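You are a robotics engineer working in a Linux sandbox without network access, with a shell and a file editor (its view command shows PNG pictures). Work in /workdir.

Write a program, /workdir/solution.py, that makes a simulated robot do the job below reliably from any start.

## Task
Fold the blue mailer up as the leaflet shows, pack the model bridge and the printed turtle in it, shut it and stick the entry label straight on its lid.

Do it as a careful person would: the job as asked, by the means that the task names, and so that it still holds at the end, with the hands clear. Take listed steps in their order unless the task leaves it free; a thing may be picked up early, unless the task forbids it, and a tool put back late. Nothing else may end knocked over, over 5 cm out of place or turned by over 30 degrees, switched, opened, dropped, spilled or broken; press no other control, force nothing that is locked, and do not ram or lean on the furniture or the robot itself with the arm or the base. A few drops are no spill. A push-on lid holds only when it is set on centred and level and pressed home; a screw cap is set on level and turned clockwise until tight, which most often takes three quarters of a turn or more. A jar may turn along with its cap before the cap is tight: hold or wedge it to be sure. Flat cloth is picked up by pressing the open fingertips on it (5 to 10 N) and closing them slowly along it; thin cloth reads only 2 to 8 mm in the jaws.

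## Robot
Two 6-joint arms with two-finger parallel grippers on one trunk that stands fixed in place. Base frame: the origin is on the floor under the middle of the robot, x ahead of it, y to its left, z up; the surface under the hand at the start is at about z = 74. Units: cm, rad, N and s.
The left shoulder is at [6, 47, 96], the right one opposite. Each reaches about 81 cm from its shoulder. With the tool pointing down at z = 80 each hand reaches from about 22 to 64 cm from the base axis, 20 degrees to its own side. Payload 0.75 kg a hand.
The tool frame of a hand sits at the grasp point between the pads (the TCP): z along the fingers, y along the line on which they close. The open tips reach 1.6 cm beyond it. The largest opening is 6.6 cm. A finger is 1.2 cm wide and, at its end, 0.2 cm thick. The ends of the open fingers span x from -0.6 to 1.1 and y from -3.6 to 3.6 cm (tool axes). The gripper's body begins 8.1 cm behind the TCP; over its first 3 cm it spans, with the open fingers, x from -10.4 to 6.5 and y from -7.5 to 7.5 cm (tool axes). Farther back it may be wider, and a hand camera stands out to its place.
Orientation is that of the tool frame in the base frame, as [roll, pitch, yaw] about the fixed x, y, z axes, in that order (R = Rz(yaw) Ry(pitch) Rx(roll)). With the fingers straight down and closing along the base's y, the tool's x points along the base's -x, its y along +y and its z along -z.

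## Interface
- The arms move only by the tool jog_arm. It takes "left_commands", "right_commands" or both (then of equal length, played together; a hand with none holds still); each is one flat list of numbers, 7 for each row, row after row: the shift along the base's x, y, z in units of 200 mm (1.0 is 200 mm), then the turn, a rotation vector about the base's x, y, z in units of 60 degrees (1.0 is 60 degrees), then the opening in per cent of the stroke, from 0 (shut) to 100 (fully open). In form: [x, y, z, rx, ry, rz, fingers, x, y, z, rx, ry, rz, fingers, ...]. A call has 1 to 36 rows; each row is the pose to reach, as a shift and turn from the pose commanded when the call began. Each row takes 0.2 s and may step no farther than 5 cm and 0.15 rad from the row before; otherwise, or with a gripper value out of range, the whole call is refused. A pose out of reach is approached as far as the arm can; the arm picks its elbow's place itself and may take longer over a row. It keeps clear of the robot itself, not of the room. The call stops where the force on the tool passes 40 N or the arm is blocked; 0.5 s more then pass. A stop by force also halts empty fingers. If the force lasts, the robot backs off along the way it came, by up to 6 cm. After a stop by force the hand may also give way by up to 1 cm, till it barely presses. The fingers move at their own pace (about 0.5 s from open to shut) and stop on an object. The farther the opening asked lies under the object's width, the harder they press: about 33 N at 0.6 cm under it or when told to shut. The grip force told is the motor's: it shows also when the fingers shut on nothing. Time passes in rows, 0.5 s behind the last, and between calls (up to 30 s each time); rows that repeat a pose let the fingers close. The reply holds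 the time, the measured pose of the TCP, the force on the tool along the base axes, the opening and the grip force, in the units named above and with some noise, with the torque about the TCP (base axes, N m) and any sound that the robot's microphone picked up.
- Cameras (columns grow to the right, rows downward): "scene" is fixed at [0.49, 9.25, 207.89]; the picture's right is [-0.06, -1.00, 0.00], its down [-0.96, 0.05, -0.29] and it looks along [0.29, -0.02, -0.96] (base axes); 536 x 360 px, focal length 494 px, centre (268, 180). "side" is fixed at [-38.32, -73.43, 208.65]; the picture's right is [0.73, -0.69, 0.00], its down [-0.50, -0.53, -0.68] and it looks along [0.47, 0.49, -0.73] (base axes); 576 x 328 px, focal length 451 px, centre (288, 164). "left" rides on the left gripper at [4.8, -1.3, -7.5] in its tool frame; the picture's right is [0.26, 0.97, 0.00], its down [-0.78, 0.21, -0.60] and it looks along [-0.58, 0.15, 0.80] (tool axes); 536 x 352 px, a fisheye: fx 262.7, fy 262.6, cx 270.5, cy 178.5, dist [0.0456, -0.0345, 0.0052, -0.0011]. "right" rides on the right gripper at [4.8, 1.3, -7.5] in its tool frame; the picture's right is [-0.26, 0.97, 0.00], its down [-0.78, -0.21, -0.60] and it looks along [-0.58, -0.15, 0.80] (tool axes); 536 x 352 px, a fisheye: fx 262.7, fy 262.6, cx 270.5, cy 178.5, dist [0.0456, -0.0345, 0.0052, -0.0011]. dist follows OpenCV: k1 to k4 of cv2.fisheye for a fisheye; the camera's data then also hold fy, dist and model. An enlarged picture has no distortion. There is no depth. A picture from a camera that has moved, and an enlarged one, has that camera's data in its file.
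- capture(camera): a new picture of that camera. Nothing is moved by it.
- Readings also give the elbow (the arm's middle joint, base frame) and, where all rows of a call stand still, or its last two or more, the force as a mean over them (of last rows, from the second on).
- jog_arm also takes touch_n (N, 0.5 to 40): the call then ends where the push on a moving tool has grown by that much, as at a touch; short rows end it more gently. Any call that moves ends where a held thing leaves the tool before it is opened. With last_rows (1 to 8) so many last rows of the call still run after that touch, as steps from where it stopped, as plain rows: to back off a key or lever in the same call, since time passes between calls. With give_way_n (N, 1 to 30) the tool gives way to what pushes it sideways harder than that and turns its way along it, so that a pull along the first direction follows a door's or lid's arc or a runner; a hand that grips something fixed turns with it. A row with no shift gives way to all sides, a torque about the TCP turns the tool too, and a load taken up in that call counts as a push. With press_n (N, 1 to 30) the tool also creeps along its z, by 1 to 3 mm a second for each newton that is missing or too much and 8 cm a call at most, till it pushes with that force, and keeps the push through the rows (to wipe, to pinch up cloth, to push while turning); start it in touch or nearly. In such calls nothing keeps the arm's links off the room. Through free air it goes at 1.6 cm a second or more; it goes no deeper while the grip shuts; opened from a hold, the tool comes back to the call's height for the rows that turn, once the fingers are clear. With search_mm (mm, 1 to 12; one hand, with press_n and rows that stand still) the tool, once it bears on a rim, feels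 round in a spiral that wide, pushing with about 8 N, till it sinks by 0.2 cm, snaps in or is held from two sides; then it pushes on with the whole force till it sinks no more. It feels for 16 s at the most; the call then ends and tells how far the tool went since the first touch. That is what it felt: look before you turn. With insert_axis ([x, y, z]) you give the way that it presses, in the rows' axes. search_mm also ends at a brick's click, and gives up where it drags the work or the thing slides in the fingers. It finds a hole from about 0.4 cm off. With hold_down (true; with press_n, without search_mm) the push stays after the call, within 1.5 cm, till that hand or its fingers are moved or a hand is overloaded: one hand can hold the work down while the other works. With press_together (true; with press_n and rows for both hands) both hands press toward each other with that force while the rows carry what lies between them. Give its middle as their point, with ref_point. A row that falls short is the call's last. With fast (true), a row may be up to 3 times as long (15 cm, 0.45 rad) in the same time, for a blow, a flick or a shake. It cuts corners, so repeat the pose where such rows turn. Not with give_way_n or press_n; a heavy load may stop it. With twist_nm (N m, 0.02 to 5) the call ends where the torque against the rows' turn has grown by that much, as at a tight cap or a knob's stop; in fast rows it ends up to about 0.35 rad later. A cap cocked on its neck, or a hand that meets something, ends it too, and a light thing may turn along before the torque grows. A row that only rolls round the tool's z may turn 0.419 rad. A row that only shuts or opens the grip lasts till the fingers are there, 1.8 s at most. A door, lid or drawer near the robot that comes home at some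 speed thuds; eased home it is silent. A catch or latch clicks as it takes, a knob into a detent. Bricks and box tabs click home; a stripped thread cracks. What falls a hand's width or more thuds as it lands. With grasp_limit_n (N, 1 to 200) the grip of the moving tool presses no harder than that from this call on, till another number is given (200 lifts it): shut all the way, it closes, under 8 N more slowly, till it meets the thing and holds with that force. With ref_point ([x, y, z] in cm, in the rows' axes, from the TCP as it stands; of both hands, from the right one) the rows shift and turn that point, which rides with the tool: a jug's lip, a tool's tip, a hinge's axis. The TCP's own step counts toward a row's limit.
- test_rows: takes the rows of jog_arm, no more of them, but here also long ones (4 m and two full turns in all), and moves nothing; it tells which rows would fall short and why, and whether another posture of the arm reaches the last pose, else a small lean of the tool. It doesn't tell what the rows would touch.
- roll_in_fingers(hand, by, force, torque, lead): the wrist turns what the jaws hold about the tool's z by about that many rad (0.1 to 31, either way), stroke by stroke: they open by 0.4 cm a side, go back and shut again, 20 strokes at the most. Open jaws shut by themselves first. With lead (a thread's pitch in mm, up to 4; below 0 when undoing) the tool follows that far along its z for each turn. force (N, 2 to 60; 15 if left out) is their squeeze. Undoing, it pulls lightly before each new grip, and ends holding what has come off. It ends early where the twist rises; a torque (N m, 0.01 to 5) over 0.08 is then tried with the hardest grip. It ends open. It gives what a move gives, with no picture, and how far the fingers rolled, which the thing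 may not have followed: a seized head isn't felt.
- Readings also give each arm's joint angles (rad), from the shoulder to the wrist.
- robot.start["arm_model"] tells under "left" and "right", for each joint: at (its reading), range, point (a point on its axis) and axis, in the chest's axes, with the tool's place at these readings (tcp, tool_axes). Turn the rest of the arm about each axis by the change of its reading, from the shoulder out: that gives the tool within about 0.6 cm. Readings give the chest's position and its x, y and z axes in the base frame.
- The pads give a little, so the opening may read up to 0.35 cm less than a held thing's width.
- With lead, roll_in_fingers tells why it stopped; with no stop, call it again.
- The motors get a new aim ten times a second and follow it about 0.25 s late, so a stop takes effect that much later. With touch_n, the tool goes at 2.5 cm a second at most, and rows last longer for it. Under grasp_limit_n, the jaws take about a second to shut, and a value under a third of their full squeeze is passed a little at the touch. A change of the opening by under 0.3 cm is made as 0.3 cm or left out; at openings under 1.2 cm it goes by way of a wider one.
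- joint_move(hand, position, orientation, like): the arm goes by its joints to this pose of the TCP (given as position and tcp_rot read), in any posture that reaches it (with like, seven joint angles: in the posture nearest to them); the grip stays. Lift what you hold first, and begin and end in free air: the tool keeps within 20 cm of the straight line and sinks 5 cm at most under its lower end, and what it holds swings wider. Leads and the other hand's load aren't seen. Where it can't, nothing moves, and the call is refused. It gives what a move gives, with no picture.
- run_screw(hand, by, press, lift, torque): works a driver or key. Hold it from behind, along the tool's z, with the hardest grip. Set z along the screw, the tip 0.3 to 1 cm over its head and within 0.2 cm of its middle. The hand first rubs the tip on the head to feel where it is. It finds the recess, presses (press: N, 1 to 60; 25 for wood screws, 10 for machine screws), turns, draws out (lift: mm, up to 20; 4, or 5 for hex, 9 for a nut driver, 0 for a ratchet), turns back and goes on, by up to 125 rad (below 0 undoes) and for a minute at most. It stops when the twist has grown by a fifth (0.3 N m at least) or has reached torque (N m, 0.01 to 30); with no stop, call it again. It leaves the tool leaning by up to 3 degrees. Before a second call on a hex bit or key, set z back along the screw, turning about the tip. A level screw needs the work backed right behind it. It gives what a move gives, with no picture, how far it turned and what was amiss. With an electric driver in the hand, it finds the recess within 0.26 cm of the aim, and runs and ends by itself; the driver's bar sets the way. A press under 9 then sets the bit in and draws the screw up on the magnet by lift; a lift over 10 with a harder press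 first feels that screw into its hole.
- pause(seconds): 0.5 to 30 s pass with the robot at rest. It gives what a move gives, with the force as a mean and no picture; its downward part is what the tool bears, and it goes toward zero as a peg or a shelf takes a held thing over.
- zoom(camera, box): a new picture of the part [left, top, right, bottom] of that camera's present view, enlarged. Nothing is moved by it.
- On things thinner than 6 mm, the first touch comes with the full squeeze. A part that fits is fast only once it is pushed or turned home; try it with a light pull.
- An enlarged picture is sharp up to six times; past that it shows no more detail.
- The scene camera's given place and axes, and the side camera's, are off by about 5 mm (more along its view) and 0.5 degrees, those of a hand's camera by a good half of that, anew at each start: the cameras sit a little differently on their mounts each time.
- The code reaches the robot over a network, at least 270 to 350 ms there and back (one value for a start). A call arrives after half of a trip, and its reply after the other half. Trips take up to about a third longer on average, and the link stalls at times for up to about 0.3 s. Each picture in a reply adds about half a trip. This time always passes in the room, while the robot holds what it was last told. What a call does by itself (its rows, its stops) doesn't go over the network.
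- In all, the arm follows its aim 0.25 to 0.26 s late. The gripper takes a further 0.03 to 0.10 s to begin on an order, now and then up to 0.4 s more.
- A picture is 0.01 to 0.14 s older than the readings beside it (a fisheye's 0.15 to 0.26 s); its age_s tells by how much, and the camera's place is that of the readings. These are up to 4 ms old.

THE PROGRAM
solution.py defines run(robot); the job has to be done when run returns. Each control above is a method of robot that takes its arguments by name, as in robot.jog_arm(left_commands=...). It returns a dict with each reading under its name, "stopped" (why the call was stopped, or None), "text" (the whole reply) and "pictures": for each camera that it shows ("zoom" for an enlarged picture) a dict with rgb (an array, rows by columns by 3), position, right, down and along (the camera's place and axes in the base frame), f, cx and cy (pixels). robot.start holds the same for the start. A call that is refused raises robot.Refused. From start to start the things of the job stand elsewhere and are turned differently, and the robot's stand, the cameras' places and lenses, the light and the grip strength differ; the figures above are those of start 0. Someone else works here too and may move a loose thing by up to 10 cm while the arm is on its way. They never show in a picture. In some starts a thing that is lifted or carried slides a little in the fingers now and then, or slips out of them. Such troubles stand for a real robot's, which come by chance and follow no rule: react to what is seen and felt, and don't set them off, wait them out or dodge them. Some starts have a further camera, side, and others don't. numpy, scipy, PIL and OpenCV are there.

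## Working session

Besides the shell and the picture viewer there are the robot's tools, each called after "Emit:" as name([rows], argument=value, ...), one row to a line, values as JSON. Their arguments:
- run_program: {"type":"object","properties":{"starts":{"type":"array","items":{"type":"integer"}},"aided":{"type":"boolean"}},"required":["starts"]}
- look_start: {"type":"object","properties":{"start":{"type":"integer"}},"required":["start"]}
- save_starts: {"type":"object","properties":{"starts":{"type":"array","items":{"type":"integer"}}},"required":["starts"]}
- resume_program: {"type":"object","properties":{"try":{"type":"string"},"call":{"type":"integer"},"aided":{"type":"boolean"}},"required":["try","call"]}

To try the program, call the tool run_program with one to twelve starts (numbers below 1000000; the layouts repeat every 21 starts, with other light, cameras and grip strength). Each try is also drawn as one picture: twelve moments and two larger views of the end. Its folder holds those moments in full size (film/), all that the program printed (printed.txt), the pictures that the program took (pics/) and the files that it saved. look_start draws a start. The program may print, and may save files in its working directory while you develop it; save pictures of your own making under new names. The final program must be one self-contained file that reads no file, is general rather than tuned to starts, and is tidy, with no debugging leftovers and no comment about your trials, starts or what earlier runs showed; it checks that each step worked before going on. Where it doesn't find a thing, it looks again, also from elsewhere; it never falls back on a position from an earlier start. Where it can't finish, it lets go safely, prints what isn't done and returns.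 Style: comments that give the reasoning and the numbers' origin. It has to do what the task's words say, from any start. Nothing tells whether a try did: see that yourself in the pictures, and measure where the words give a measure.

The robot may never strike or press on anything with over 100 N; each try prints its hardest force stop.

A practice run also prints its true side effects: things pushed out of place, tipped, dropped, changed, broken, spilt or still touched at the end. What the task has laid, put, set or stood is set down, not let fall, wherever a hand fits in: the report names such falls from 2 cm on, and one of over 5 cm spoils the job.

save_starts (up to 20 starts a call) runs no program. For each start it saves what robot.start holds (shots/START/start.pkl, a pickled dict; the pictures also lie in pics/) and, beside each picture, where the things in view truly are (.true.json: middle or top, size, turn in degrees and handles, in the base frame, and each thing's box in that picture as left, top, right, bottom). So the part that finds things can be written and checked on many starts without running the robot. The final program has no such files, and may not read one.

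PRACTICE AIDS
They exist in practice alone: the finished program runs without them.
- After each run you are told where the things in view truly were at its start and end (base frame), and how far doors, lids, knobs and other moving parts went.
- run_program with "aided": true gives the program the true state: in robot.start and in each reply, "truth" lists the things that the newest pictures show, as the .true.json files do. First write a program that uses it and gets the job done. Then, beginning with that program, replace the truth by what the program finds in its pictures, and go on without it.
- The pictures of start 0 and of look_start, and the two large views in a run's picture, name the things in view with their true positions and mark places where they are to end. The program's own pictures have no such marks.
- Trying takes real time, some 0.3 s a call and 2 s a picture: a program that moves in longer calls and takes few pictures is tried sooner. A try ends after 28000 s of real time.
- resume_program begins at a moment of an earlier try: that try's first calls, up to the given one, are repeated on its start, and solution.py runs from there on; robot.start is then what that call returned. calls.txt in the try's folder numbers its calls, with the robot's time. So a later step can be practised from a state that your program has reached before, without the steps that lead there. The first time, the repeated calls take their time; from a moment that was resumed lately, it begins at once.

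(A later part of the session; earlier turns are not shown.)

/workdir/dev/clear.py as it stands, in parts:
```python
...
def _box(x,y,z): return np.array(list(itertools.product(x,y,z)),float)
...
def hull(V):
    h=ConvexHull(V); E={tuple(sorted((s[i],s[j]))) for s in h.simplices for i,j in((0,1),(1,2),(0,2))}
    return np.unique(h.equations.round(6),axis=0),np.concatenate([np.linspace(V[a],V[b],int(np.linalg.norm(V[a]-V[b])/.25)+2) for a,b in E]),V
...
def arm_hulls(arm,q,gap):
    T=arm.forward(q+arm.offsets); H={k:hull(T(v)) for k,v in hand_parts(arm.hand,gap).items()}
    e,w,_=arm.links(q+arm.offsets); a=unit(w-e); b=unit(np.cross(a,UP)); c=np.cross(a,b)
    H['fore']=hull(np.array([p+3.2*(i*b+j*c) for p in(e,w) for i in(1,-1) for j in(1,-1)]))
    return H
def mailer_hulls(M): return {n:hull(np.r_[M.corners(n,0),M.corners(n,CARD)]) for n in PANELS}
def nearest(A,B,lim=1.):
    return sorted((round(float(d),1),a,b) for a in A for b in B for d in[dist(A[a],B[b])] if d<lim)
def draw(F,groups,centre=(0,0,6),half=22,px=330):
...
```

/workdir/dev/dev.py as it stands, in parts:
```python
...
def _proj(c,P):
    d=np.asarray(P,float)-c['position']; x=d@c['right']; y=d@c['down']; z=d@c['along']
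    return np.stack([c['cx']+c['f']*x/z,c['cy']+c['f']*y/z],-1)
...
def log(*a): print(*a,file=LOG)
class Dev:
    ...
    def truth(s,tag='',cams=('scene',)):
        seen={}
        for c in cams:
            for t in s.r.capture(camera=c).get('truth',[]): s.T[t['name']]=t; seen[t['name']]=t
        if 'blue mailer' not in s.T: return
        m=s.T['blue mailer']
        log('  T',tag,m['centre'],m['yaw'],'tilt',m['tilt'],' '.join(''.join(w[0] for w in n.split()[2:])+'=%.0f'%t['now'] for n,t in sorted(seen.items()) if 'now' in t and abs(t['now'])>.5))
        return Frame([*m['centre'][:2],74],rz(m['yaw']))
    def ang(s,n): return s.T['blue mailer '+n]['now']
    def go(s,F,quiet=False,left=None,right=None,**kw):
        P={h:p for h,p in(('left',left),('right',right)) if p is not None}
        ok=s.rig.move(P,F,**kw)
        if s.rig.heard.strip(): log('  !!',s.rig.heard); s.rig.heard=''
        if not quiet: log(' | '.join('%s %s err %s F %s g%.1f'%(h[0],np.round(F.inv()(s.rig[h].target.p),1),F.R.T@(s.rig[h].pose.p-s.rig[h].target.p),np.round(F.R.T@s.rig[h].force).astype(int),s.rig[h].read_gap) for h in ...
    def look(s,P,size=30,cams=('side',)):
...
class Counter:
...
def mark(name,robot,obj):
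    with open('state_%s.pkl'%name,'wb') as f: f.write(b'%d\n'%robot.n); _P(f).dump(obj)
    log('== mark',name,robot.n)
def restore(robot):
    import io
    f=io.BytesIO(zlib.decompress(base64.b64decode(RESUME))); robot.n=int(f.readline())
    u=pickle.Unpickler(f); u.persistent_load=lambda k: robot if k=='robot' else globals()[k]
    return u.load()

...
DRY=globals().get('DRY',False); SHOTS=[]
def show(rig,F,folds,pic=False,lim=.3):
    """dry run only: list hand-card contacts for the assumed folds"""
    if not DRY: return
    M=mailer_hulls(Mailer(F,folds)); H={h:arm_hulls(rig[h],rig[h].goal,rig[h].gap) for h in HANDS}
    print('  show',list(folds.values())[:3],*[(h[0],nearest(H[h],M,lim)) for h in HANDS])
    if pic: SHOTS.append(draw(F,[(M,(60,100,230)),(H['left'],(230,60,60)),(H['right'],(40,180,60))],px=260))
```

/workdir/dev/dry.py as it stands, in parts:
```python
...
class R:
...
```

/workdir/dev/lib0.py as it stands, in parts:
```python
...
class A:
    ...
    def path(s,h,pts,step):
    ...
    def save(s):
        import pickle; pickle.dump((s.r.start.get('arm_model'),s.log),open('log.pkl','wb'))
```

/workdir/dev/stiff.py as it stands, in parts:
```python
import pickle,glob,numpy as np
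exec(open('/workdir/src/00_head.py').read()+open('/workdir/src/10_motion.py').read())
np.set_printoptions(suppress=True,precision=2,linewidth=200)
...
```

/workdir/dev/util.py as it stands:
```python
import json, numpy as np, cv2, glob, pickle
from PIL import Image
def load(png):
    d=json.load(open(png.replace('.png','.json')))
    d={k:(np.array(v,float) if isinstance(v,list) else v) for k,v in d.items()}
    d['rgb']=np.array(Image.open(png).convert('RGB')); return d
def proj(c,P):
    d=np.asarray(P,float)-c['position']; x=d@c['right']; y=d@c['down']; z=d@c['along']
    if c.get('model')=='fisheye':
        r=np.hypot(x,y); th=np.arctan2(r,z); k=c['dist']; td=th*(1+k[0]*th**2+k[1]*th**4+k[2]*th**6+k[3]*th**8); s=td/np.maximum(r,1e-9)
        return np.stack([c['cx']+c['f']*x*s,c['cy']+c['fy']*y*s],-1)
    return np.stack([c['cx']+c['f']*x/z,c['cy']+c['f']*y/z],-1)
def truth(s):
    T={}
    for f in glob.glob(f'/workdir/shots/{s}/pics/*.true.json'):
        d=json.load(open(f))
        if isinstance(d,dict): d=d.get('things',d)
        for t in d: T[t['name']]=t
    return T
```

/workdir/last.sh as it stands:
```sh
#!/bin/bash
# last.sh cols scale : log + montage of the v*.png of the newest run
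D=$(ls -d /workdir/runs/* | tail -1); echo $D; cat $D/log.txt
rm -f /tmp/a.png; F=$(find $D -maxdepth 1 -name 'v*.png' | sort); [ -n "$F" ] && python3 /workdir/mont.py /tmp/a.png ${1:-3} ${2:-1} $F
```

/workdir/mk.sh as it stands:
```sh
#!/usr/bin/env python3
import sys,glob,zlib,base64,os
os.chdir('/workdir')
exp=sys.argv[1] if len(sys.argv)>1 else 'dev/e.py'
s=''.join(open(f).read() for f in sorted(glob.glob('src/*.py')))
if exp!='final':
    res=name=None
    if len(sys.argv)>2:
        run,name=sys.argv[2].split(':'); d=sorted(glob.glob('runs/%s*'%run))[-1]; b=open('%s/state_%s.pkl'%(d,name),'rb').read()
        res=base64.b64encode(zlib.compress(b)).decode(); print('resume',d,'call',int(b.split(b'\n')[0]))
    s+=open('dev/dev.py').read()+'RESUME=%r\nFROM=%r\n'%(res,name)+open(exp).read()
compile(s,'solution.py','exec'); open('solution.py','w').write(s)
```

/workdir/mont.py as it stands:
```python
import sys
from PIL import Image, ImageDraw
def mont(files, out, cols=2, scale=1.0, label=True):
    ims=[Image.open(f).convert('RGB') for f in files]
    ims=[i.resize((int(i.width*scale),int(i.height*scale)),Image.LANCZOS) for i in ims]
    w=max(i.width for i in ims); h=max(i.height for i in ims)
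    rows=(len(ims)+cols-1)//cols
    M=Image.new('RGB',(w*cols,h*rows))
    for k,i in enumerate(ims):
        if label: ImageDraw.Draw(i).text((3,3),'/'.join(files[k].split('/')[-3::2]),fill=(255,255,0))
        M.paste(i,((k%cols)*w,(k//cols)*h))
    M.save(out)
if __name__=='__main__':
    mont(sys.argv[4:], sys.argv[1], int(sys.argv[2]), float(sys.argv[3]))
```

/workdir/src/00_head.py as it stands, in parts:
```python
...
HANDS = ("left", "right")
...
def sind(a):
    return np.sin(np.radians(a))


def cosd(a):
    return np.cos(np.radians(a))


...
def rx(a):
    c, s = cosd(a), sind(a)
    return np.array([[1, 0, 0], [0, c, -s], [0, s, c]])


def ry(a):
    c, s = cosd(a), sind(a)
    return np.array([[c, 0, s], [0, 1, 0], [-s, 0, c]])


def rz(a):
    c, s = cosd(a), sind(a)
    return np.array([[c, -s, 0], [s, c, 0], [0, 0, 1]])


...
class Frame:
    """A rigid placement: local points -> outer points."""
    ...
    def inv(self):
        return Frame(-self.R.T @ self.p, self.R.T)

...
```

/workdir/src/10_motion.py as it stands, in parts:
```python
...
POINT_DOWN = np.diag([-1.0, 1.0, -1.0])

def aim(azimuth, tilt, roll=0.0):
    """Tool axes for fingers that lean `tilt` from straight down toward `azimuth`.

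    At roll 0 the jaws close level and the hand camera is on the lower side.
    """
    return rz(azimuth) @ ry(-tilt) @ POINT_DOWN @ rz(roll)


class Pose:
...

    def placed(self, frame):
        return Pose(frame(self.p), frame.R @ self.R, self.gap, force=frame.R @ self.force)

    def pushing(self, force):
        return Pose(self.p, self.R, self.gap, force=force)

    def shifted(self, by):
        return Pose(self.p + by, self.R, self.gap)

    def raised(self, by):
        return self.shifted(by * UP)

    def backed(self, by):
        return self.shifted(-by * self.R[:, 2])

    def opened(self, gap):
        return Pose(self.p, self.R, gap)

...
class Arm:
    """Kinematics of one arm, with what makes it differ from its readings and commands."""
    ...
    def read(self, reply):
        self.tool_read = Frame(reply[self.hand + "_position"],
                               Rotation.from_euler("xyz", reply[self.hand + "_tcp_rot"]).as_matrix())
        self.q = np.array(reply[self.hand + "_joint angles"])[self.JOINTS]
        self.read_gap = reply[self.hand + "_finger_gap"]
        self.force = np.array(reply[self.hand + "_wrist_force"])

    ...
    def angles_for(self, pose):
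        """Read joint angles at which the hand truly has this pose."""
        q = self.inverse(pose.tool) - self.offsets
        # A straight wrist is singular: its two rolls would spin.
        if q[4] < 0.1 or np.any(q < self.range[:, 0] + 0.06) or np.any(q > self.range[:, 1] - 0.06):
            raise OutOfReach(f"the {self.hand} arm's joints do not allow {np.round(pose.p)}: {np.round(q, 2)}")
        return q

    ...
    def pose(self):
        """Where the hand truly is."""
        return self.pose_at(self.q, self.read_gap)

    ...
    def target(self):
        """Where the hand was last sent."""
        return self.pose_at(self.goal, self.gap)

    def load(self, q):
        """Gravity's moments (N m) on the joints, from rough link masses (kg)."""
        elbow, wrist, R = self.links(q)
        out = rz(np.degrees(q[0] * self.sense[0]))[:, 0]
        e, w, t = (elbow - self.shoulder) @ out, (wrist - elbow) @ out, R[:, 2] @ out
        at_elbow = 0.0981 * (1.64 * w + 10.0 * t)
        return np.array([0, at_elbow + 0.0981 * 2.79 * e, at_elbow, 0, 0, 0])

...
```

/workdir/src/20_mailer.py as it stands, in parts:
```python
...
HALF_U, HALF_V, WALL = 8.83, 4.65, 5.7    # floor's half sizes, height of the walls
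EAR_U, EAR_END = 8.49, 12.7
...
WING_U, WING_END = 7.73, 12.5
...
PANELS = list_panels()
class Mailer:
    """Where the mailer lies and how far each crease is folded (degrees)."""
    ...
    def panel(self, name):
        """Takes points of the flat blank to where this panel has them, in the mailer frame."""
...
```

```bash
cd /workdir
python3 - <<'E'
s=open('src/10_motion.py').read()
a=s.index('def aim('); b=s.index('    def placed')
s=s[:a]+'''def axes(camera, tilt=0.0, bank=0.0):
    """Tool axes for fingers that point down, with the hand camera toward azimuth `camera`.

    `tilt` leans the hand toward its camera, `bank` across that, toward azimuth `camera` - 90.
    """
    return rz(camera) @ rx(bank) @ ry(tilt) @ rz(180) @ POINT_DOWN


class Pose:
    """Where a hand is to be: the middle of its fingertips, its axes and its opening.

    With `finger`, `point` is the end of the finger that lies toward that direction.
    `force` is what the fingertips are to exert there.
    """

    def __init__(self, point, R, gap=0.0, finger=(0, 0, 0), force=(0, 0, 0)):
        self.p = np.asarray(point, float) - np.sign(R[:, 1] @ finger) * gap / 2 * R[:, 1]
        self.R = R
        self.gap = gap
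        self.force = np.asarray(force, float)

    def mirrored(self):
        flip = np.array([-1, 1, 1])
        return Pose(self.p * flip, flip[:, None] * self.R * [1, -1, 1], self.gap, force=self.force * flip)

'''+s[b:]
open('src/10_motion.py','w').write(s)
s=open('dev/dev.py').read()
s+='''def aim(azimuth, tilt, roll=0.0): return rz(azimuth) @ ry(-tilt) @ POINT_DOWN @ rz(roll)
def mir(P): return P.mirrored() if isinstance(P,Pose) else [p.mirrored() for p in P]
'''
open('dev/dev.py','w').write(s)
E
cat > dev/des.py <<'E'
# design sandbox: from des import *
import glob,pickle,itertools
for f in sorted(glob.glob('/workdir/src/*.py'))+['/workdir/dev/clear.py']: exec(compile(open(f).read(),f,'exec'))
np.set_printoptions(suppress=True,precision=2,linewidth=200)
S=pickle.load(open('/workdir/shots/12/start.pkl','rb')); ARM={h:Arm(h,S) for h in HANDS}
F0=Frame((41.5,0,74),rz(-90))
PLAT={'platform':hull(_box((-20,18.2),(-70,70),(60,80.5)))}
def W(**k):
    names={''.join(w[0] for w in n.split()):n for n in PANELS}; names['lid']='lid'
    return {names[a]:v for a,v in k.items()}
def H(pose,hand='right',F=F0):
    p=(pose if hand=='right' else pose.mirrored()).placed(F); q=ARM[hand].angles_for(p); return arm_hulls(ARM[hand],q,p.gap),q
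def gaps(pose,folds,skip=(),other=None,F=F0,lim=2.5):
    h,q=H(pose,F=F); M={k:v for k,v in mailer_hulls(Mailer(F,folds)).items()}
    L=[x for x in nearest(h,{**M,**PLAT},lim) if not('fing' in x[1] and any(s in x[2] for s in skip))]
    L+=[(round(float(v[2][:,2].min()-74),1),p,'table') for p,v in h.items() if 'fing' not in p]
    if other is not None: L+=[(d,a,'O'+b) for d,a,b in nearest(h,H(other,'left',F)[0],lim)]
    return sorted(L),q
def pic(items,out='/tmp/a.png',F=F0,px=260):
    from PIL import Image
    I=[draw(F,[(mailer_hulls(Mailer(F,f)),(60,100,230)),(H(r,F=F)[0],(40,180,60))]+([(H(l,'left',F)[0],(230,60,60))] if l else []),px=px) for r,l,f in items]
    I+=[I[0]*0]*(len(I)%2); Image.fromarray(np.vstack([np.hstack(I[i:i+2]) for i in range(0,len(I),2)])).save(out)
def search(fn,grid,top=6):
    out=[]
    for g in itertools.product(*grid):
        try: r=[gaps(*a) for a in fn(*g)]
        except OutOfReach: continue
        out.append((min(x[0][0] for x in r),g,round(min(x[1][4] for x in r),2),round(max(abs(x[1][5]) for x in r),2)))
    for o in sorted(out,reverse=True)[:top]: print(*o)
E
cat > /tmp/s.py <<'E'
import sys; sys.path.insert(0,'/workdir/dev')
from des import *
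print('holder in box'); search(lambda c,t,b:[(Pose((4,0,.6),axes(c,t,b),0),W(fw=88,bw=90),('floor',))],[(-90,-60,-30,0,30,60,90),(-20,-10,0,10,20,30),(-30,-15,0,10,20,30)],10)
E
time python3 /tmp/s.py
```

```text
holder in box
(-0.1, 'cam', 'lid') (90, -10, 0) 0.97 2.11
(-0.2, 'fing+1', 'front wall') (60, -10, 0) 1.13 1.58
(-0.2, 'carr+1', 'front wall') (60, -10, 10) 0.82 1.53
(-0.2, 'carr+1', 'front wall') (30, 10, 20) 0.49 1.35
(-0.2, 'cam', 'right lid wing') (90, -10, 30) 0.34 2.92
(-0.2, 'cam', 'right lid wing') (90, -10, 20) 0.5 2.42
(-0.2, 'cam', 'right lid wing') (60, 0, 10) 0.85 1.77
(-0.2, 'cam', 'lid') (90, -10, 10) 0.72 2.2
(-0.2, 'cam', 'lid') (90, -10, -15) 1.38 2.09
(-0.3, 'carr+1', 'front wall') (30, -10, 10) 1.02 0.97
real	0m4.473s
user	0m4.524s
sys	0m0.056s
```

```bash
cd /workdir && cat > src/40_fold.py <<'E'
# ---------------------------------------------------------------- folding

U, V = np.array([1.0, 0, 0]), np.array([0, 1.0, 0])


def outside(folds, panel, u, v):
    """A point of a panel's outer face and the face's normal, with the creases at `folds`."""
    place = Mailer(Frame(), folds).panel(panel)
    return place((u, v, 0)), -place.R[:, 2]


def against(point, normal, R, depth, force):
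    """Shut fingers that bear on a face with their flank, `depth` behind their ends."""
    half_sizes = np.array([0.6 + 0.4 * depth, 0.2 + 0.44 * depth])
    middle = point + normal * (half_sizes @ np.abs(normal @ R[:, :2]))
    return Pose(middle + depth * R[:, 2], R, force=-force * normal)


E
cat > dev/e.py <<'E'
def run(robot):
    robot=Counter(robot); rig=restore(robot); d=Dev(rig); F=d.truth()
    up=lambda h,z: rig[h].target.placed(F.inv()).raised(z)
    Hd=Pose((2,0,.6),axes(0,25),2)
    d.go(F,left=up('left',4),right=[up('right',1),up('right',1).backed(10),Pose((16,0,9),axes(0,20))],quiet=True)
    d.go(F,left=mir(Hd.raised(8)),right=Pose((13,-9,8),axes(90,0,20)),swing=True,step=2,free=True,rest=1)
    d.go(F,left=mir([Hd,Hd.pushing((0,0,-22))]))
    ear=lambda e,f=3: against(*outside({'front wall':88,'right front ear':e},'right front ear',EAR_U+3.0,-8.6),axes(90,0,np.interp(e,[0,120],[20,0])),1.5,f)
    d.go(F,right=[ear(-40,0).raised(5),ear(-40,0)])
    for e in (30,90,130,155):
        d.go(F,right=[ear(x) for x in (e-(40 if e<100 else 12),e)],step=.7); d.truth(); show(rig,F,{'front wall':88,'right front ear':e},e in(90,155))
    d.go(F,right=[ear(x,0) for x in (130,105,80,60)]+[ear(60,0).raised(5)],quiet=True); F=d.truth('released')
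    d.look(F((8,0,2)),24,('side',)); mark('ear',robot,rig)
    R=axes(90,0,9); arc=lambda a,r=11.87: Pose((HALF_U+r*cosd(a),-2.2,.1+r*sind(a)),R,3.5,U)
    d.go(F,right=[arc(0,12.6).raised(7),arc(0,12.6).raised(1.5)],step=2,free=True,rest=1)
    d.go(F,right=[arc(0,12.6),arc(0).pushing((-2,0,-3)),arc(0).pushing((-9,0,-4))],step=.4)
    for a in (20,45):
        d.go(F,right=[arc(x).pushing(ry(-x)@(-9,0,min(.2*x,2))) for x in range(a-20,a+1,5)],step=.7); d.truth()
    d.go(F,right=[arc(45,15)],quiet=True); F=d.truth('released')
    if not DRY and d.ang('right outer wall')<8: return
    mark('side',robot,rig)
    rise=lambda a,f=2: against(*outside({'right outer wall':a},'right inner wall',20.2,0),axes(90,0,np.interp(a,[40,90],[40,15])),1.5,f)
    R=axes(90,0,40)
    d.go(F,right=[Pose((24,0,8),R),Pose((23,0,1),R),Pose((20.3,0,1),R)],step=1.5)
    for a in (30,60,90):
        d.go(F,right=[rise(a-10),rise(a)]); d.truth(); show(rig,F,{'front wall':88,'right front ear':90,'right outer wall':a},a==30)
    def roll(p,f=6):
        P,n=outside({'right outer wall':90,'right wall top':p/2,'right inner wall':p/2},'right inner wall',19.4,0)
        return Pose(P+n*np.interp(p,[0,90],[.5,0]),axes(90,0,np.interp(p,[0,60],[15,0])),max(0,np.interp(p,[90,150],[9.5,9.0])-P[0]),-U,force=-f*n*[p<90,0,1])
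    for p in (30,60,90,120,150,180):
        d.go(F,right=[roll(p-15),roll(p)],step=.5); d.truth(); show(rig,F,{'front wall':88,'right front ear':90,'right outer wall':90,'right wall top':p/2,'right inner wall':p/2},p==120)
        if p in(90,180): d.look(F((8,0,2)),24,('side','right'))
    mark('rolled',robot,rig)
    d.go(F,right=roll(180).opened(0),rest=3,grasp_limit_n=20); d.truth('squeezed')
    d.go(F,right=roll(180).opened(4),rest=3); d.truth('open')
    d.go(F,right=roll(180).opened(4).raised(9)); d.truth('away'); d.look(F((8,0,2)),24,('right',))
    mark('wall',robot,rig)
E
./mk.sh dev/e.py 033:f150 && python3 dev/dry.py 12 41.5 .6 -89
```

```text
resume runs/033_start12 call 79
  show [88, 30] ('l', [(0.0, 'fing+1', 'floor'), (0.0, 'fing-1', 'floor')]) ('r', [(-0.1, 'fing-1', 'right front ear'), (0.3, 'fing+1', 'right front ear')])
line 535 d.go(F,right=[ear(x) for x in (e-(40 if e<100 else | dummy/rail -0.4@5/6
  show [88, 90] ('l', [(0.0, 'fing+1', 'floor'), (0.0, 'fing-1', 'floor')]) ('r', [(-0.4, 'fing-1', 'right front ear')])
line 535 d.go(F,right=[ear(x) for x in (e-(40 if e<100 else | dummy/rail -0.9@2/3, dummy/wrist 0.1@2/3
  show [88, 130] ('l', [(0.0, 'fing+1', 'floor'), (0.0, 'fing-1', 'floor')]) ('r', [(-0.4, 'fing-1', 'right front ear'), (0.2, 'fing+1', 'right front ear')])
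line 535 d.go(F,right=[ear(x) for x in (e-(40 if e<100 else | dummy/rail -1.5@3/4, dummy/wrist -1.2@3/4
  show [88, 155] ('l', [(0.0, 'fing+1', 'floor'), (0.0, 'fing-1', 'floor')]) ('r', [(-0.2, 'fing-1', 'right front ear'), (-0.1, 'fing+1', 'right front ear')])
line 536 d.go(F,right=[ear(x,0) for x in (130,105,80,60)]+[ | dummy/rail -1.5@0/14, dummy/wrist -1.2@0/14
  File "/workdir/solution.py", line 548, in run
    d.go(F,right=[Pose((24,0,8),R),Pose((23,0,1),R),Pose((20.3,0,1),R)],step=1.5)
    ~~~~^^^^^^^^^^^^^^^^^^^^^^^^^^^^^^^^^^^^^^^^^^^^^^^^^^^^^^^^^^^^^^^^^^^^^^^^^
  File "/workdir/solution.py", line 471, in go
    ok=s.rig.move(P,F,**kw)
 OutOfReach("the right arm's joints do not allow [ 41. -20.  83.]: [ 0.47  0.35  1.9   0.57  0.8  -3.04]")
```

```bash
cd /workdir && python3 - <<'E'
s=open('dev/e.py').read()
s=s.replace("Pose((2,0,.6),axes(0,25),2)","Pose((4.5,0,.6),axes(0,28),2)").replace("axes(90,0,np.interp(a,[40,90],[40,15]))","ry(np.interp(a,[30,90],[40,15]))@axes(np.interp(a,[30,70],[60,90]))").replace("R=axes(90,0,40)","R=ry(40)@axes(60)")
open('dev/e.py','w').write(s)
E
./mk.sh dev/e.py 033:f150 && python3 dev/dry.py 12 41.5 .6 -89 | sed "s/('l', .*('r'//"
```

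```text
resume runs/033_start12 call 79
  show [88, 30] , [(-0.1, 'fing-1', 'right front ear'), (0.3, 'fing+1', 'right front ear')])
  show [88, 90] , [(-0.4, 'fing-1', 'right front ear')])
line 535 d.go(F,right=[ear(x) for x in (e-(40 if e<100 else | dummy/rail 0.5@2/3
  show [88, 130] , [(-0.4, 'fing-1', 'right front ear'), (0.2, 'fing+1', 'right front ear')])
line 535 d.go(F,right=[ear(x) for x in (e-(40 if e<100 else | dummy/rail 0.1@3/4
  show [88, 155] , [(-0.2, 'fing-1', 'right front ear'), (-0.1, 'fing+1', 'right front ear')])
line 536 d.go(F,right=[ear(x,0) for x in (130,105,80,60)]+[ | dummy/rail 0.1@0/14
  File "/workdir/solution.py", line 548, in run
    d.go(F,right=[Pose((24,0,8),R),Pose((23,0,1),R),Pose((20.3,0,1),R)],step=1.5)
    ~~~~^^^^^^^^^^^^^^^^^^^^^^^^^^^^^^^^^^^^^^^^^^^^^^^^^^^^^^^^^^^^^^^^^^^^^^^^^
  File "/workdir/solution.py", line 471, in go
    ok=s.rig.move(P,F,**kw)
 OutOfReach("the right arm's joints do not allow [ 42. -23.  82.]: [ 0.26  0.42  2.    1.02  0.85 -3.09]")
```

View /tmp/a.png

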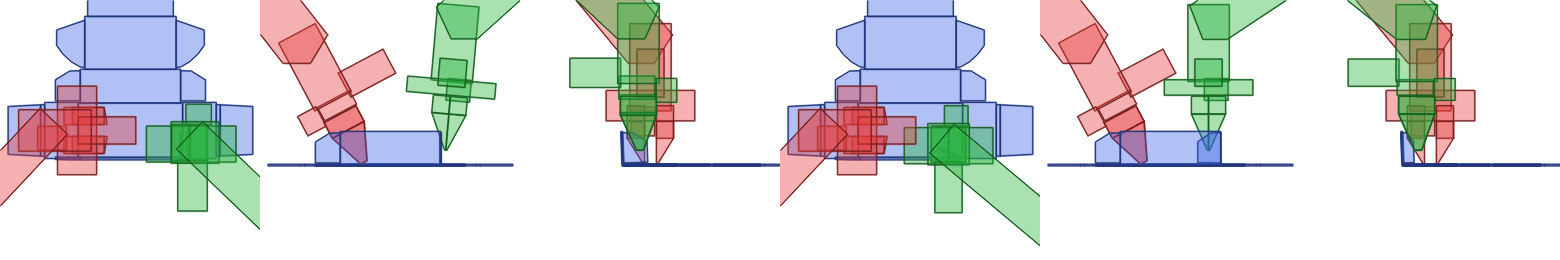

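```bash
cd /workdir && python3 - <<'E'
s=open('dev/e.py').read()
s=s.replace("Pose((4.5,0,.6),axes(0,28),2)","Pose((5,.5,.6),axes(0,33),2)").replace("[30,70],[60,90]","[30,90],[20,80]").replace("R=ry(40)@axes(60)","R=ry(40)@axes(20)")
open('dev/e.py','w').write(s)
E
./mk.sh dev/e.py 033:f150 && python3 dev/dry.py 12 41.5 .6 -89 | sed "s/('l', .*('r'//"
```

```text
resume runs/033_start12 call 79
  show [88, 30] , [(-0.1, 'fing-1', 'right front ear'), (0.3, 'fing+1', 'right front ear')])
  show [88, 90] , [(-0.4, 'fing-1', 'right front ear')])
  show [88, 130] , [(-0.4, 'fing-1', 'right front ear'), (0.2, 'fing+1', 'right front ear')])
line 535 d.go(F,right=[ear(x) for x in (e-(40 if e<100 else | dummy/rail 0.9@3/4
  show [88, 155] , [(-0.2, 'fing-1', 'right front ear'), (-0.1, 'fing+1', 'right front ear')])
line 536 d.go(F,right=[ear(x,0) for x in (130,105,80,60)]+[ | dummy/rail 0.9@0/14
  show [88, 90, 30] , [(-0.5, 'fing-1', 'right inner wall'), (-0.3, 'fing+1', 'right inner wall')])
  show [88, 90, 60] , [(-0.3, 'fing-1', 'right inner wall')])
  show [88, 90, 90] , [(-0.1, 'fing-1', 'right inner wall')])
  show [88, 90, 90] , [(0.2, 'fing-1', 'right inner wall')])
  show [88, 90, 90] , [(0.0, 'fing-1', 'right inner wall')])
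line 555 d.go(F,right=[roll(p-15),roll(p)],step=.5); d.trut | dummy/rail 0.2@5/6
  show [88, 90, 90] , [(-0.0, 'fing-1', 'right inner wall')])
line 555 d.go(F,right=[roll(p-15),roll(p)],step=.5); d.trut | dummy/rail 0.2@0/6
  show [88, 90, 90] , [(-0.0, 'fing-1', 'right inner wall'), (0.3, 'fing+1', 'right outer wall'), (0.3, 'fing+1', 'right wall top')])
line 555 d.go(F,right=[roll(p-15),roll(p)],step=.5); d.trut | dummy/rail 0.5@0/4
  show [88, 90, 90] , [(0.0, 'fing+1', 'right outer wall'), (-0.0, 'fing-1', 'right inner wall'), (0.1, 'fing+1', 'right wall top')])
  show [88, 90, 90] , [(0.0, 'fing+1', 'right outer wall'), (-0.0, 'fing-1', 'right inner wall'), (0.1, 'fing-1', 'right wall top'), (0.2, 'fing+1', 'right wall top')])
dry ok 69 s
```

```bash
cd /workdir && sed -i 's/Pose((5,.5,.6),axes(0,33),2)/Pose((5.5,.5,.6),axes(0,35),2)/' dev/e.py && ./mk.sh dev/e.py 033:f150
```

```text
resume runs/033_start12 call 79
```

Emit:
resume_program(try="033_start12", call=79, aided=true)

```text
start 12: the program ran to its end; ended at 170 s after 25 calls; force stops 0; side effects: cp box is still touched; picture: runs/034_start12/film.png
truly, at the start (base frame, cm): blue mailer middle [38.9, 7.0, 74.1], turned -106.0 degrees; model bridge middle [53.2, 34.7, 74.9], turned 105.0 degrees; blue mailer inside top [39.3, 6.9, 74.3], turned -106.0 degrees; printed turtle middle [43.7, 44.1, 74.8], turned 39.0 degrees; entry label middle [61.0, -20.6, 81.5], turned -99.0 degrees; blue mailer left inner wall middle [43.9, 24.3, 74.1], turned to -0.0 degrees (shut 90.0, open 0.0); blue mailer left wall top middle [43.1, 21.3, 74.1], turned to -0.0 degrees (shut 90.0, open 0.0); blue mailer left front ear middle [34.8, 19.1, 74.1], turned to -0.0 degrees (shut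 90.0, open 0.0); blue mailer right front ear middle [28.9, -1.0, 74.1], turned to -0.0 degrees (shut 90.0, open 0.0); blue mailer left outer wall middle [42.2, 18.2, 74.1], turned to -0.0 degrees (shut 90.0, open 0.0); blue mailer right outer wall middle [35.6, -4.2, 74.1], turned to -0.0 degrees (shut 90.0, open 0.0); blue mailer right wall top middle [34.7, -7.3, 74.1], turned to -0.0 degrees (shut 90.0, open 0.0); blue mailer right inner wall middle [33.9, -10.3, 74.1], turned to -0.0 degrees (shut 90.0, open 0.0); blue mailer front wall middle [31.7, 9.1, 74.1], turned to 0.0 degrees (shut 90.0, open 0.0); blue mailer right back ear middle [43.0, -5.1, 74.1], turned to 0.0 degrees (shut 90.0, open 0.0); blue mailer left back ear middle [48.9, 15.0, 74.1], turned to 0.0 degrees (shut 90.0, open 0.0)
truly, at the end (base frame, cm): blue mailer middle [43.4, 1.2, 74.1], turned -80.0 degrees; model bridge middle [53.2, 34.7, 74.9], turned 105.0 degrees; blue mailer inside top [43.7, 1.2, 74.3], turned -80.0 degrees; printed turtle middle [43.7, 44.1, 74.8], turned 39.0 degrees; entry label middle [61.0, -20.6, 81.5], turned -99.0 degrees; blue mailer left outer wall middle [41.4, 12.7, 74.2], turned to 0.7 degrees (shut 90.0, open 0.0); blue mailer left front ear middle [36.0, 10.4, 76.8], turned to -22.9 degrees (shut 90.0, open 0.0); blue mailer front wall middle [38.6, 0.3, 77.0], turned to 85.7 degrees (shut 90.0, open 0.0); blue mailer left back ear middle [48.8, 12.8, 74.2], turned to 0.6 degrees (shut 90.0, open 0.0); blue mailer left wall top middle [40.8, 15.8, 74.2], turned to -0.0 degrees (shut 90.0, open 0.0); blue mailer back wall middle [50.8, 2.4, 74.1], turned to 0.0 degrees (shut 90.0, open 0.0); blue mailer right inner wall middle [46.4, -16.3, 75.4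], turned to 4.7 degrees (shut 90.0, open 0.0); blue mailer left inner wall middle [40.3, 18.9, 74.3], turned to 0.0 degrees (shut 90.0, open 0.0); blue mailer right front ear middle [40.5, -10.0, 76.8], turned to 3.0 degrees (shut 90.0, open 0.0); blue mailer right wall top middle [45.9, -13.5, 74.3], turned to 17.3 degrees (shut 90.0, open 0.0); blue mailer right outer wall middle [45.3, -10.4, 74.2], turned to 0.1 degrees (shut 90.0, open 0.0)
truly, parts that move: blue mailer left inner wall turns from 90 (shut) to 0 (open) degrees: -0 at the start, -0 to -0 on the way, 0 at the end; blue mailer left wall top turns from 90 (shut) to 0 (open) degrees: -0 at the start, -0 to -0 on the way, -0 at the end; blue mailer left front ear turns from 90 (shut) to 0 (open) degrees: -0 at the start, -48.3 to -0 on the way, -22.9 at the end; blue mailer right front ear turns from 90 (shut) to 0 (open) degrees: -0 at the start, -48.3 to 16 on the way, 3 at the end; blue mailer left outer wall turns from 90 (shut) to 0 (open) degrees: -0 at the start, -0 to 0.7 on the way, 0.7 at the end; blue mailer right outer wall turns from 90 (shut) to 0 (open) degrees: -0 at the start, -2.5 to 3.4 on the way, 0.1 at the end; blue mailer right wall top turns from 90 (shut) to 0 (open) degrees: -0 at the start, -0 to 29.7 on the way, 17.3 at the end; blue mailer right inner wall turns from 90 (shut) to 0 (open) degrees: -0 at the start, -0 to 19.5 on the way, 4.7 at the end
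```

```bash
cd /workdir && ./last.sh 3 1
```

```text
/workdir/runs/034_start12
  T  [41.6, 0.6, 74.1] -89.0 tilt 0 fw=86 lfe=-23 rfe=-23
l [-5.5  0.5  8.6] err [-0.11  0.09  0.02] F [-4 -5  1] g2.0 | r [13. -9.  8.] err [0.03 0.09 0.09] F [-4  5 -4] g0.0
l [-5.5  0.5  0.6] err [-0.13  0.1   0.11] F [-6 -5 25] g2.0
r [ 9.3 -7.9  2.6] err [0.03 0.04 0.1 ] F [-1  1  2] g0.0
r [11.5 -4.7  2.6] err [-0.26  0.13  0.16] F [ 4 -6  1] g0.0
  T  [41.7, 0.6, 74.1] -89.0 tilt 0 fw=99 lfe=-23 rfe=11
r [ 9.4 -1.8  2.7] err [-0.68 -1.2  -0.03] F [ 10 -11   4] g0.0
  T  [42.6, 0.8, 74.2] -84.0 tilt 0 fw=105 lfe=-23 rfe=16 row=-2 rwt=2
r [ 7.8 -1.5  2.7] err [ 0.79 -0.49 -0.49] F [ 18 -13   5] g0.0
  T  [43.2, 1.1, 74.2] -81.0 tilt 1 fw=107 lbe=1 lfe=-23 low=1 rfe=15 row=-2 rwt=2
r [ 6.4 -2.1  2.7] err [-0.66 -1.24 -0.04] F [ 5 -4  2] g0.0
  T  [43.4, 1.2, 74.1] -80.0 tilt 0 fw=92 lbe=1 lfe=-23 low=1 rfe=3 rwt=1
  T released [43.4, 1.2, 74.1] -80.0 tilt 0 fw=86 lbe=1 lfe=-23 low=1 rfe=3 rwt=1
== mark ear 96
r [19.7 -2.2  1.9] err [ 0.01 -0.09 -0.01] F [0 1 2] g3.5
r [19.  -2.2  0.4] err [-0.1  -0.17 -0.09] F [ 9 -5  2] g3.6
r [18.3 -2.2  4.4] err [-1.51 -0.4   0.31] F [ 3  2 -3] g3.5
  T  [43.4, 1.2, 74.1] -80.0 tilt 0 fw=86 lbe=1 lfe=-23 low=1 rfe=3 riw=20 row=3 rwt=30
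r [15.5 -2.2  8.8] err [-1.99 -0.99 -0.09] F [ 1  0 -5] g3.5
  T  [43.4, 1.2, 74.1] -80.0 tilt 0 fw=86 lbe=1 lfe=-23 low=1 rfe=3 riw=5 rwt=17
  T released [43.4, 1.2, 74.1] -80.0 tilt 0 fw=86 lbe=1 lfe=-23 low=1 rfe=3 riw=5 rwt=17
```

View /tmp/a.png

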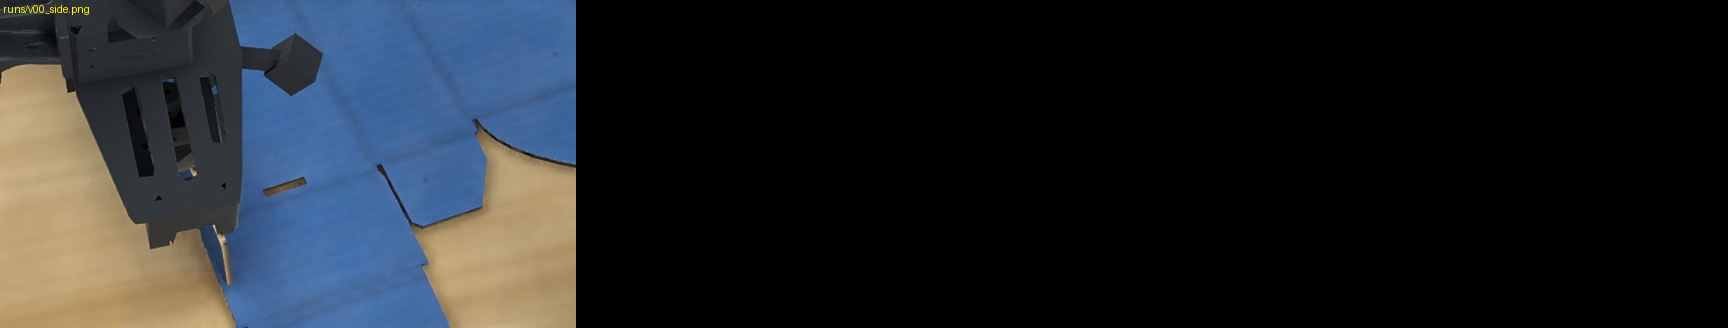

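```bash
cd /workdir
cat > /tmp/s.py <<'E'
import sys; sys.path.insert(0,'/workdir/dev')
from des import *
print('holder ph1'); search(lambda v,c,t,b:[(Pose((5,v,.6),axes(c,t,b),0),W(fw=86,bw=75,lid=8,rfe=-23),('floor',))],[(0,1,2),(-60,-30,0,30,60),(0,10,20,30,38),(-15,0,10,20,30)],6)
def wing(a,c,t,b):
    f=W(fw=86,bw=a,lid=a/10,rlw=85); P,n=outside(f,'right lid wing',10.0,15.7)
    return (Pose(P,axes(c,t,b),.3),f,('wing',))
for a in (0,40,75): print('wing',a); search(lambda c,t,b:[wing(a,c,t,b)],[(-90,90),(-30,-20,-10,0,10,20,30),(-8,8)],4)
E
time python3 /tmp/s.py
```

```text
holder ph1
(0.7, 'rail', 'lid') (2, 0, 0, 20) 0.83 0.38
(0.7, 'rail', 'lid') (0, 0, 0, 10) 0.95 0.55
(0.6, 'rail', 'right lid wing') (0, 0, 10, 10) 0.71 0.68
(0.6, 'fing+1', 'front wall') (1, 0, 20, 20) 0.31 0.7
(0.6, 'fing+1', 'front wall') (1, 0, 10, 20) 0.56 0.44
(0.6, 'fing+1', 'front wall') (1, 0, 0, 20) 0.82 0.35
wing 0
(1.8, 'fing+1', 'lid') (90, -10, 8) 1.17 2.48
(1.7, 'fing+1', 'lid') (90, -20, 8) 0.86 2.34
(1.7, 'fing+1', 'lid') (-90, 20, -8) 0.88 0.79
(1.5, 'fing+1', 'lid') (90, -30, 8) 0.64 2.08
wing 40
(1.8, 'fing+1', 'lid') (-90, 30, -8) 0.7 1.1
(1.7, 'fing+1', 'lid') (90, -30, 8) 0.69 2.03
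(1.7, 'fing+1', 'lid') (90, -30, -8) 1.04 2.08
(1.7, 'fing+1', 'lid') (-90, 30, 8) 1.06 1.05
wing 75
(1.5, 'fing+1', 'lid') (90, -20, 8) 0.81 2.15
(1.5, 'fing+1', 'lid') (-90, 30, 8) 1.03 1.19
(1.5, 'fing+1', 'lid') (-90, 30, -8) 0.68 1.27
(1.5, 'carr+1', 'tuck flap') (-90, 20, 8) 1.18 1.01
real	0m10.195s
user	0m10.214s
sys	0m0.084s
```

```bash
cd /workdir && cp dev/e.py dev/e_side.py && cat >> dev/dev.py <<'E'
def W(**k):
    names={''.join(w[0] for w in n.split()):n for n in PANELS}; names['lid']='lid'
    return {names[a]:v for a,v in k.items()}
def far(d,F,tag='',at=(0,12,8)):
    """truth for lid parts: zoom on them"""
    c=d.cams['scene']; u,v=_proj(c,F(at)); seen={}
    for t in d.r.zoom(camera='scene',box=[int(u-45),int(v-30),int(u+45),int(v+30)]).get('truth',[]): d.T[t['name']]=t; seen[t['name']]=t
    m=d.T['blue mailer']
    log('  Z',tag,m['centre'],m['yaw'],m['tilt'],' '.join(''.join(w[0] for w in n.split()[2:])+'=%.0f'%t['now'] for n,t in sorted(seen.items()) if 'now' in t and abs(t['now'])>.5))
E
cat > dev/e.py <<'E'
def run(robot):
    robot=Counter(robot); rig=restore(robot); d=Dev(rig); F=d.truth()
    for h in HANDS: rig[h].push=np.zeros(3)
    Hd=Pose((3.5,1,.5),axes(0,8,30))
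    Rw=lambda b,t=12: axes(-90,t,-b)
    arc=lambda a,r=4.77,b=9: Pose((WING_U+r*cosd(a),15.7,.1+r*sind(a)),Rw(b),3.5,U)
    d.go(F,left=mir(Hd.raised(4)),right=arc(0,5.5).raised(2),swing=True,step=2,free=True,rest=1)
    d.go(F,left=mir([Hd,Hd.pushing((0,0,-25))]))
    d.go(F,right=[arc(0,5.5),arc(0).pushing((-2,0,-3)),arc(0).pushing((-8,0,-4))],step=.4)
    d.go(F,right=[arc(x).pushing(ry(-x)@(-8,0,min(.15*x,3))) for x in range(5,51,5)],step=.5); far(d,F)
    d.go(F,right=[arc(50,7.5)],quiet=True); far(d,F,'released'); F=d.truth()
    if not DRY and d.ang('right lid wing')<8: return
    mark('wing',robot,rig)
    d.go(F,right=[arc(15,7,30),arc(3,6,30),arc(10,3.9,30)]+[arc(a,np.interp(a,[30,80],[3.6,2.2]),np.interp(a,[40,85],[30,3])) for a in (25,40,55,70,85)],step=.7); far(d,F,'pushed')
    def wing(a,g=0): return Pose(outside(W(bw=a,lid=min(a/2,7),rlw=87),'right lid wing',9.9,15.7)[0],Rw(3,np.interp(a,[20,90],[12,30])),g)
    d.go(F,right=wing(0),rest=6,grasp_limit_n=14); far(d,F,'gripped')
    for a in (30,60,90):
        d.go(F,right=[wing(x) for x in (a-20,a-10,a)]); far(d,F); show(rig,F,W(bw=a,lid=7,rlw=87))
    d.look(F((0,8,6)),36,('side','right'))
    d.go(F,right=[wing(x) for x in (80,70,60,50)]+[wing(50,4)],rest=3,grasp_limit_n=200)
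    out=wing(50,4).backed(5)
    d.go(F,right=[out,out.shifted((12,0,0))],left=mir(Hd.raised(3))); far(d,F,'released'); F=d.truth()
    mark('ph1',robot,rig)
E
./mk.sh dev/e.py 016:placed && python3 dev/dry.py 12 41.5 .6 -89
```

```text
resume runs/016_start12 call 36
  File "/workdir/solution.py", line 547, in run
    d.go(F,right=[arc(15,7,30),arc(3,6,30),arc(10,3.9,30)]+[arc(a,np.interp(a,[30,80],[3.6,2.2]),np.interp(a,[40,85],[30,3])) for a in (25,40,55,70,85)],step=.7); far(d,F,'pushed')
    ~~~~^^^^^^^^^^^^^^^^^^^^^^^^^^^^^^^^^^^^^^^^^^^^^^^^^^^^^^^^^^^^^^^^^^^^^^^^^^^^^^^^^^^^^^^^^^^^^^^^^^^^^^^^^^^^^^^^^^^^^^^^^^^^^^^^^^^^^^^^^^^^^^^^^^^^^^^^^
  File "/workdir/solution.py", line 471, in go
    ok=s.rig.move(P,F,**kw)
 OutOfReach("the right arm's joints do not allow [57. -6. 77.]: [0.65 1.18 0.53 0.05 1.15 0.69]")
```

```bash
cd /workdir && python3 - <<'E'
s=open('dev/e.py').read()
s=s.replace("    Hd=Pose(","""    D=Pose((17,0,.5),axes(0,15),6.6); two=lambda P,**k: d.go(F,left=mir(P),right=P,quiet=True,**k)
    two([D.raised(2),D,D.pushing((0,0,-8)),D.shifted((0,-3.5,0)).pushing((0,-3.5,-8)),D.shifted((0,-3.5,3))]); F=d.truth()
    if DRY: F=F@Frame((0,-3.5,0))
    Hd=Pose(""",1)
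open('dev/e.py','w').write(s)
E
./mk.sh dev/e.py 016:placed && python3 dev/dry.py 12 41.5 .6 -89
```

```text
resume runs/016_start12 call 36
  File "/workdir/solution.py", line 550, in run
    d.go(F,right=[arc(15,7,30),arc(3,6,30),arc(10,3.9,30)]+[arc(a,np.interp(a,[30,80],[3.6,2.2]),np.interp(a,[40,85],[30,3])) for a in (25,40,55,70,85)],step=.7); far(d,F,'pushed')
    ~~~~^^^^^^^^^^^^^^^^^^^^^^^^^^^^^^^^^^^^^^^^^^^^^^^^^^^^^^^^^^^^^^^^^^^^^^^^^^^^^^^^^^^^^^^^^^^^^^^^^^^^^^^^^^^^^^^^^^^^^^^^^^^^^^^^^^^^^^^^^^^^^^^^^^^^^^^^^
  File "/workdir/solution.py", line 471, in go
    ok=s.rig.move(P,F,**kw)
 OutOfReach("the right arm's joints do not allow [57. -6. 77.]: [0.65 1.18 0.53 0.05 1.15 0.69]")
```

```bash
cd /workdir && python3 dev/dry.py 12 38 .6 -89;  sed -i '/if DRY: F=F@Frame/d' dev/e.py; ./mk.sh dev/e.py 016:placed && python3 dev/dry.py 12 38 .6 -89
```

```text
  File "/workdir/solution.py", line 550, in run
    d.go(F,right=[arc(15,7,30),arc(3,6,30),arc(10,3.9,30)]+[arc(a,np.interp(a,[30,80],[3.6,2.2]),np.interp(a,[40,85],[30,3])) for a in (25,40,55,70,85)],step=.7); far(d,F,'pushed')
    ~~~~^^^^^^^^^^^^^^^^^^^^^^^^^^^^^^^^^^^^^^^^^^^^^^^^^^^^^^^^^^^^^^^^^^^^^^^^^^^^^^^^^^^^^^^^^^^^^^^^^^^^^^^^^^^^^^^^^^^^^^^^^^^^^^^^^^^^^^^^^^^^^^^^^^^^^^^^^
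  File "/workdir/solution.py", line 471, in go
    ok=s.rig.move(P,F,**kw)
 OutOfReach("the right arm's joints do not allow [54. -5. 76.]: [ 0.74  1.17  0.56 -0.1   1.24  0.8 ]")
resume runs/016_start12 call 36
  File "/workdir/solution.py", line 549, in run
    d.go(F,right=[arc(15,7,30),arc(3,6,30),arc(10,3.9,30)]+[arc(a,np.interp(a,[30,80],[3.6,2.2]),np.interp(a,[40,85],[30,3])) for a in (25,40,55,70,85)],step=.7); far(d,F,'pushed')
    ~~~~^^^^^^^^^^^^^^^^^^^^^^^^^^^^^^^^^^^^^^^^^^^^^^^^^^^^^^^^^^^^^^^^^^^^^^^^^^^^^^^^^^^^^^^^^^^^^^^^^^^^^^^^^^^^^^^^^^^^^^^^^^^^^^^^^^^^^^^^^^^^^^^^^^^^^^^^^
  File "/workdir/solution.py", line 471, in go
    ok=s.rig.move(P,F,**kw)
 OutOfReach("the right arm's joints do not allow [54. -5. 76.]: [ 0.74  1.17  0.56 -0.1   1.24  0.8 ]")
```

```bash
cd /workdir && cat > /tmp/s.py <<'E'
import sys; sys.path.insert(0,'/workdir/dev')
from des import *
A=ARM['right']; print(A.range.T,A.shoulder)
for z in (74.2,78,85,92):
    o=[]
    for t in (0,10,20,30,40,50,60):
        b=0
        for r in np.arange(30,85,.5):
            try: q=A.angles_for(Pose(A.shoulder*[1,1,0]+(r,0,z),axes(180,t))); b=(r,round(q[4],1))
            except OutOfReach: pass
        o.append(b)
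    print(z,*[tuple(map(float,x)) if x else 0 for x in o])
for s in range(0,20,3):
    S=pickle.load(open(f'/workdir/shots/{s}/start.pkl','rb')); print(Arm('right',S).shoulder,Arm('left',S).shoulder,end=';')
E
python3 /tmp/s.py
```

```text
[[-3.05 -1.82  0.03 -3.05 -1.83 -3.05]
 [ 3.05  1.22  3.11  3.05  2.2   3.05]] [  6.02 -46.99  95.99]
74.2 (58.5, 1.3) (62.5, 1.2) (65.5, 0.9) (68.5, 0.7) (71.0, 0.5) (72.5, 0.2) 0
78 (59.5, 1.5) (63.0, 1.3) (66.5, 1.1) (69.5, 0.8) (72.5, 0.6) (74.0, 0.3) 0
85 (58.5, 1.6) (62.0, 1.4) (66.0, 1.2) (69.5, 1.0) (73.0, 0.8) (76.0, 0.6) (77.5, 0.3)
92 (57.0, 1.7) (60.5, 1.5) (64.5, 1.3) (68.5, 1.1) (72.0, 0.9) (75.0, 0.7) (78.0, 0.5)
[  6.01 -47.    95.99] [ 6.01 47.   95.99];[  6.   -46.98  96.01] [ 6.   47.02 96.01];[  6.   -46.98  95.99] [ 6.   47.02 95.99];[  6.01 -46.99  96.01] [ 6.01 47.01 96.01];[  6.02 -46.99  95.99] [ 6.02 47.01 95.99];[  5.99 -47.01  96.01] [ 5.99 46.99 96.01];[  6.01 -47.    96.  ] [ 6.01 47.   96.  ];
```

```bash
cd /workdir; sed -i 's/Rw=lambda b,t=12: axes(-90,t,-b)/Rw=lambda b,t=12: axes(-90,t,-b)/; s/Rw(b),3.5,U)/Rw(b,np.interp(a,[0,85],[8,20])),3.5,U)/; s/\[20,90\],\[12,30\]/[20,90],[20,30]/' dev/e.py; ./mk.sh dev/e.py 016:placed && python3 dev/dry.py 12 38.5 .6 -89
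```

```text
resume runs/016_start12 call 36
  show [30, 7, 87] ('l', [(0.0, 'fing-1', 'floor'), (0.1, 'fing+1', 'floor')]) ('r', [(-0.3, 'fing+1', 'right lid wing'), (-0.1, 'fing-1', 'right lid wing')])
  show [60, 7, 87] ('l', [(0.0, 'fing-1', 'floor'), (0.1, 'fing+1', 'floor')]) ('r', [(-0.3, 'fing+1', 'right lid wing'), (-0.1, 'fing-1', 'right lid wing')])
line 553 d.go(F,right=[wing(x) for x in (a-20,a-10,a)]); fa | dummy/cam -0.1@4/6, dummy/fing+1 0.7@5/6, dummy/carr+1 0.9@5/6
  show [90, 7, 87] ('l', [(0.0, 'fing-1', 'floor'), (0.1, 'fing+1', 'floor')]) ('r', [(-0.4, 'fing+1', 'right lid wing'), (-0.0, 'fing-1', 'right lid wing')])
line 555 d.go(F,right=[wing(x) for x in (80,70,60,50)]+[win | dummy/cam -0.1@0/9
dry ok 40 s
```

```bash
cd /workdir && sed -i 's/Hd=Pose((3.5,1,.5),axes(0,8,30))/Hd=Pose((5,1,.5),axes(0,14,28))/' dev/e.py; ./mk.sh dev/e.py 016:placed && python3 dev/dry.py 12 38.5 .6 -89 | grep -v show
```

```text
resume runs/016_start12 call 36
line 553 d.go(F,right=[wing(x) for x in (a-20,a-10,a)]); fa | dummy/rail 0.6@5/6
dry ok 40 s
```

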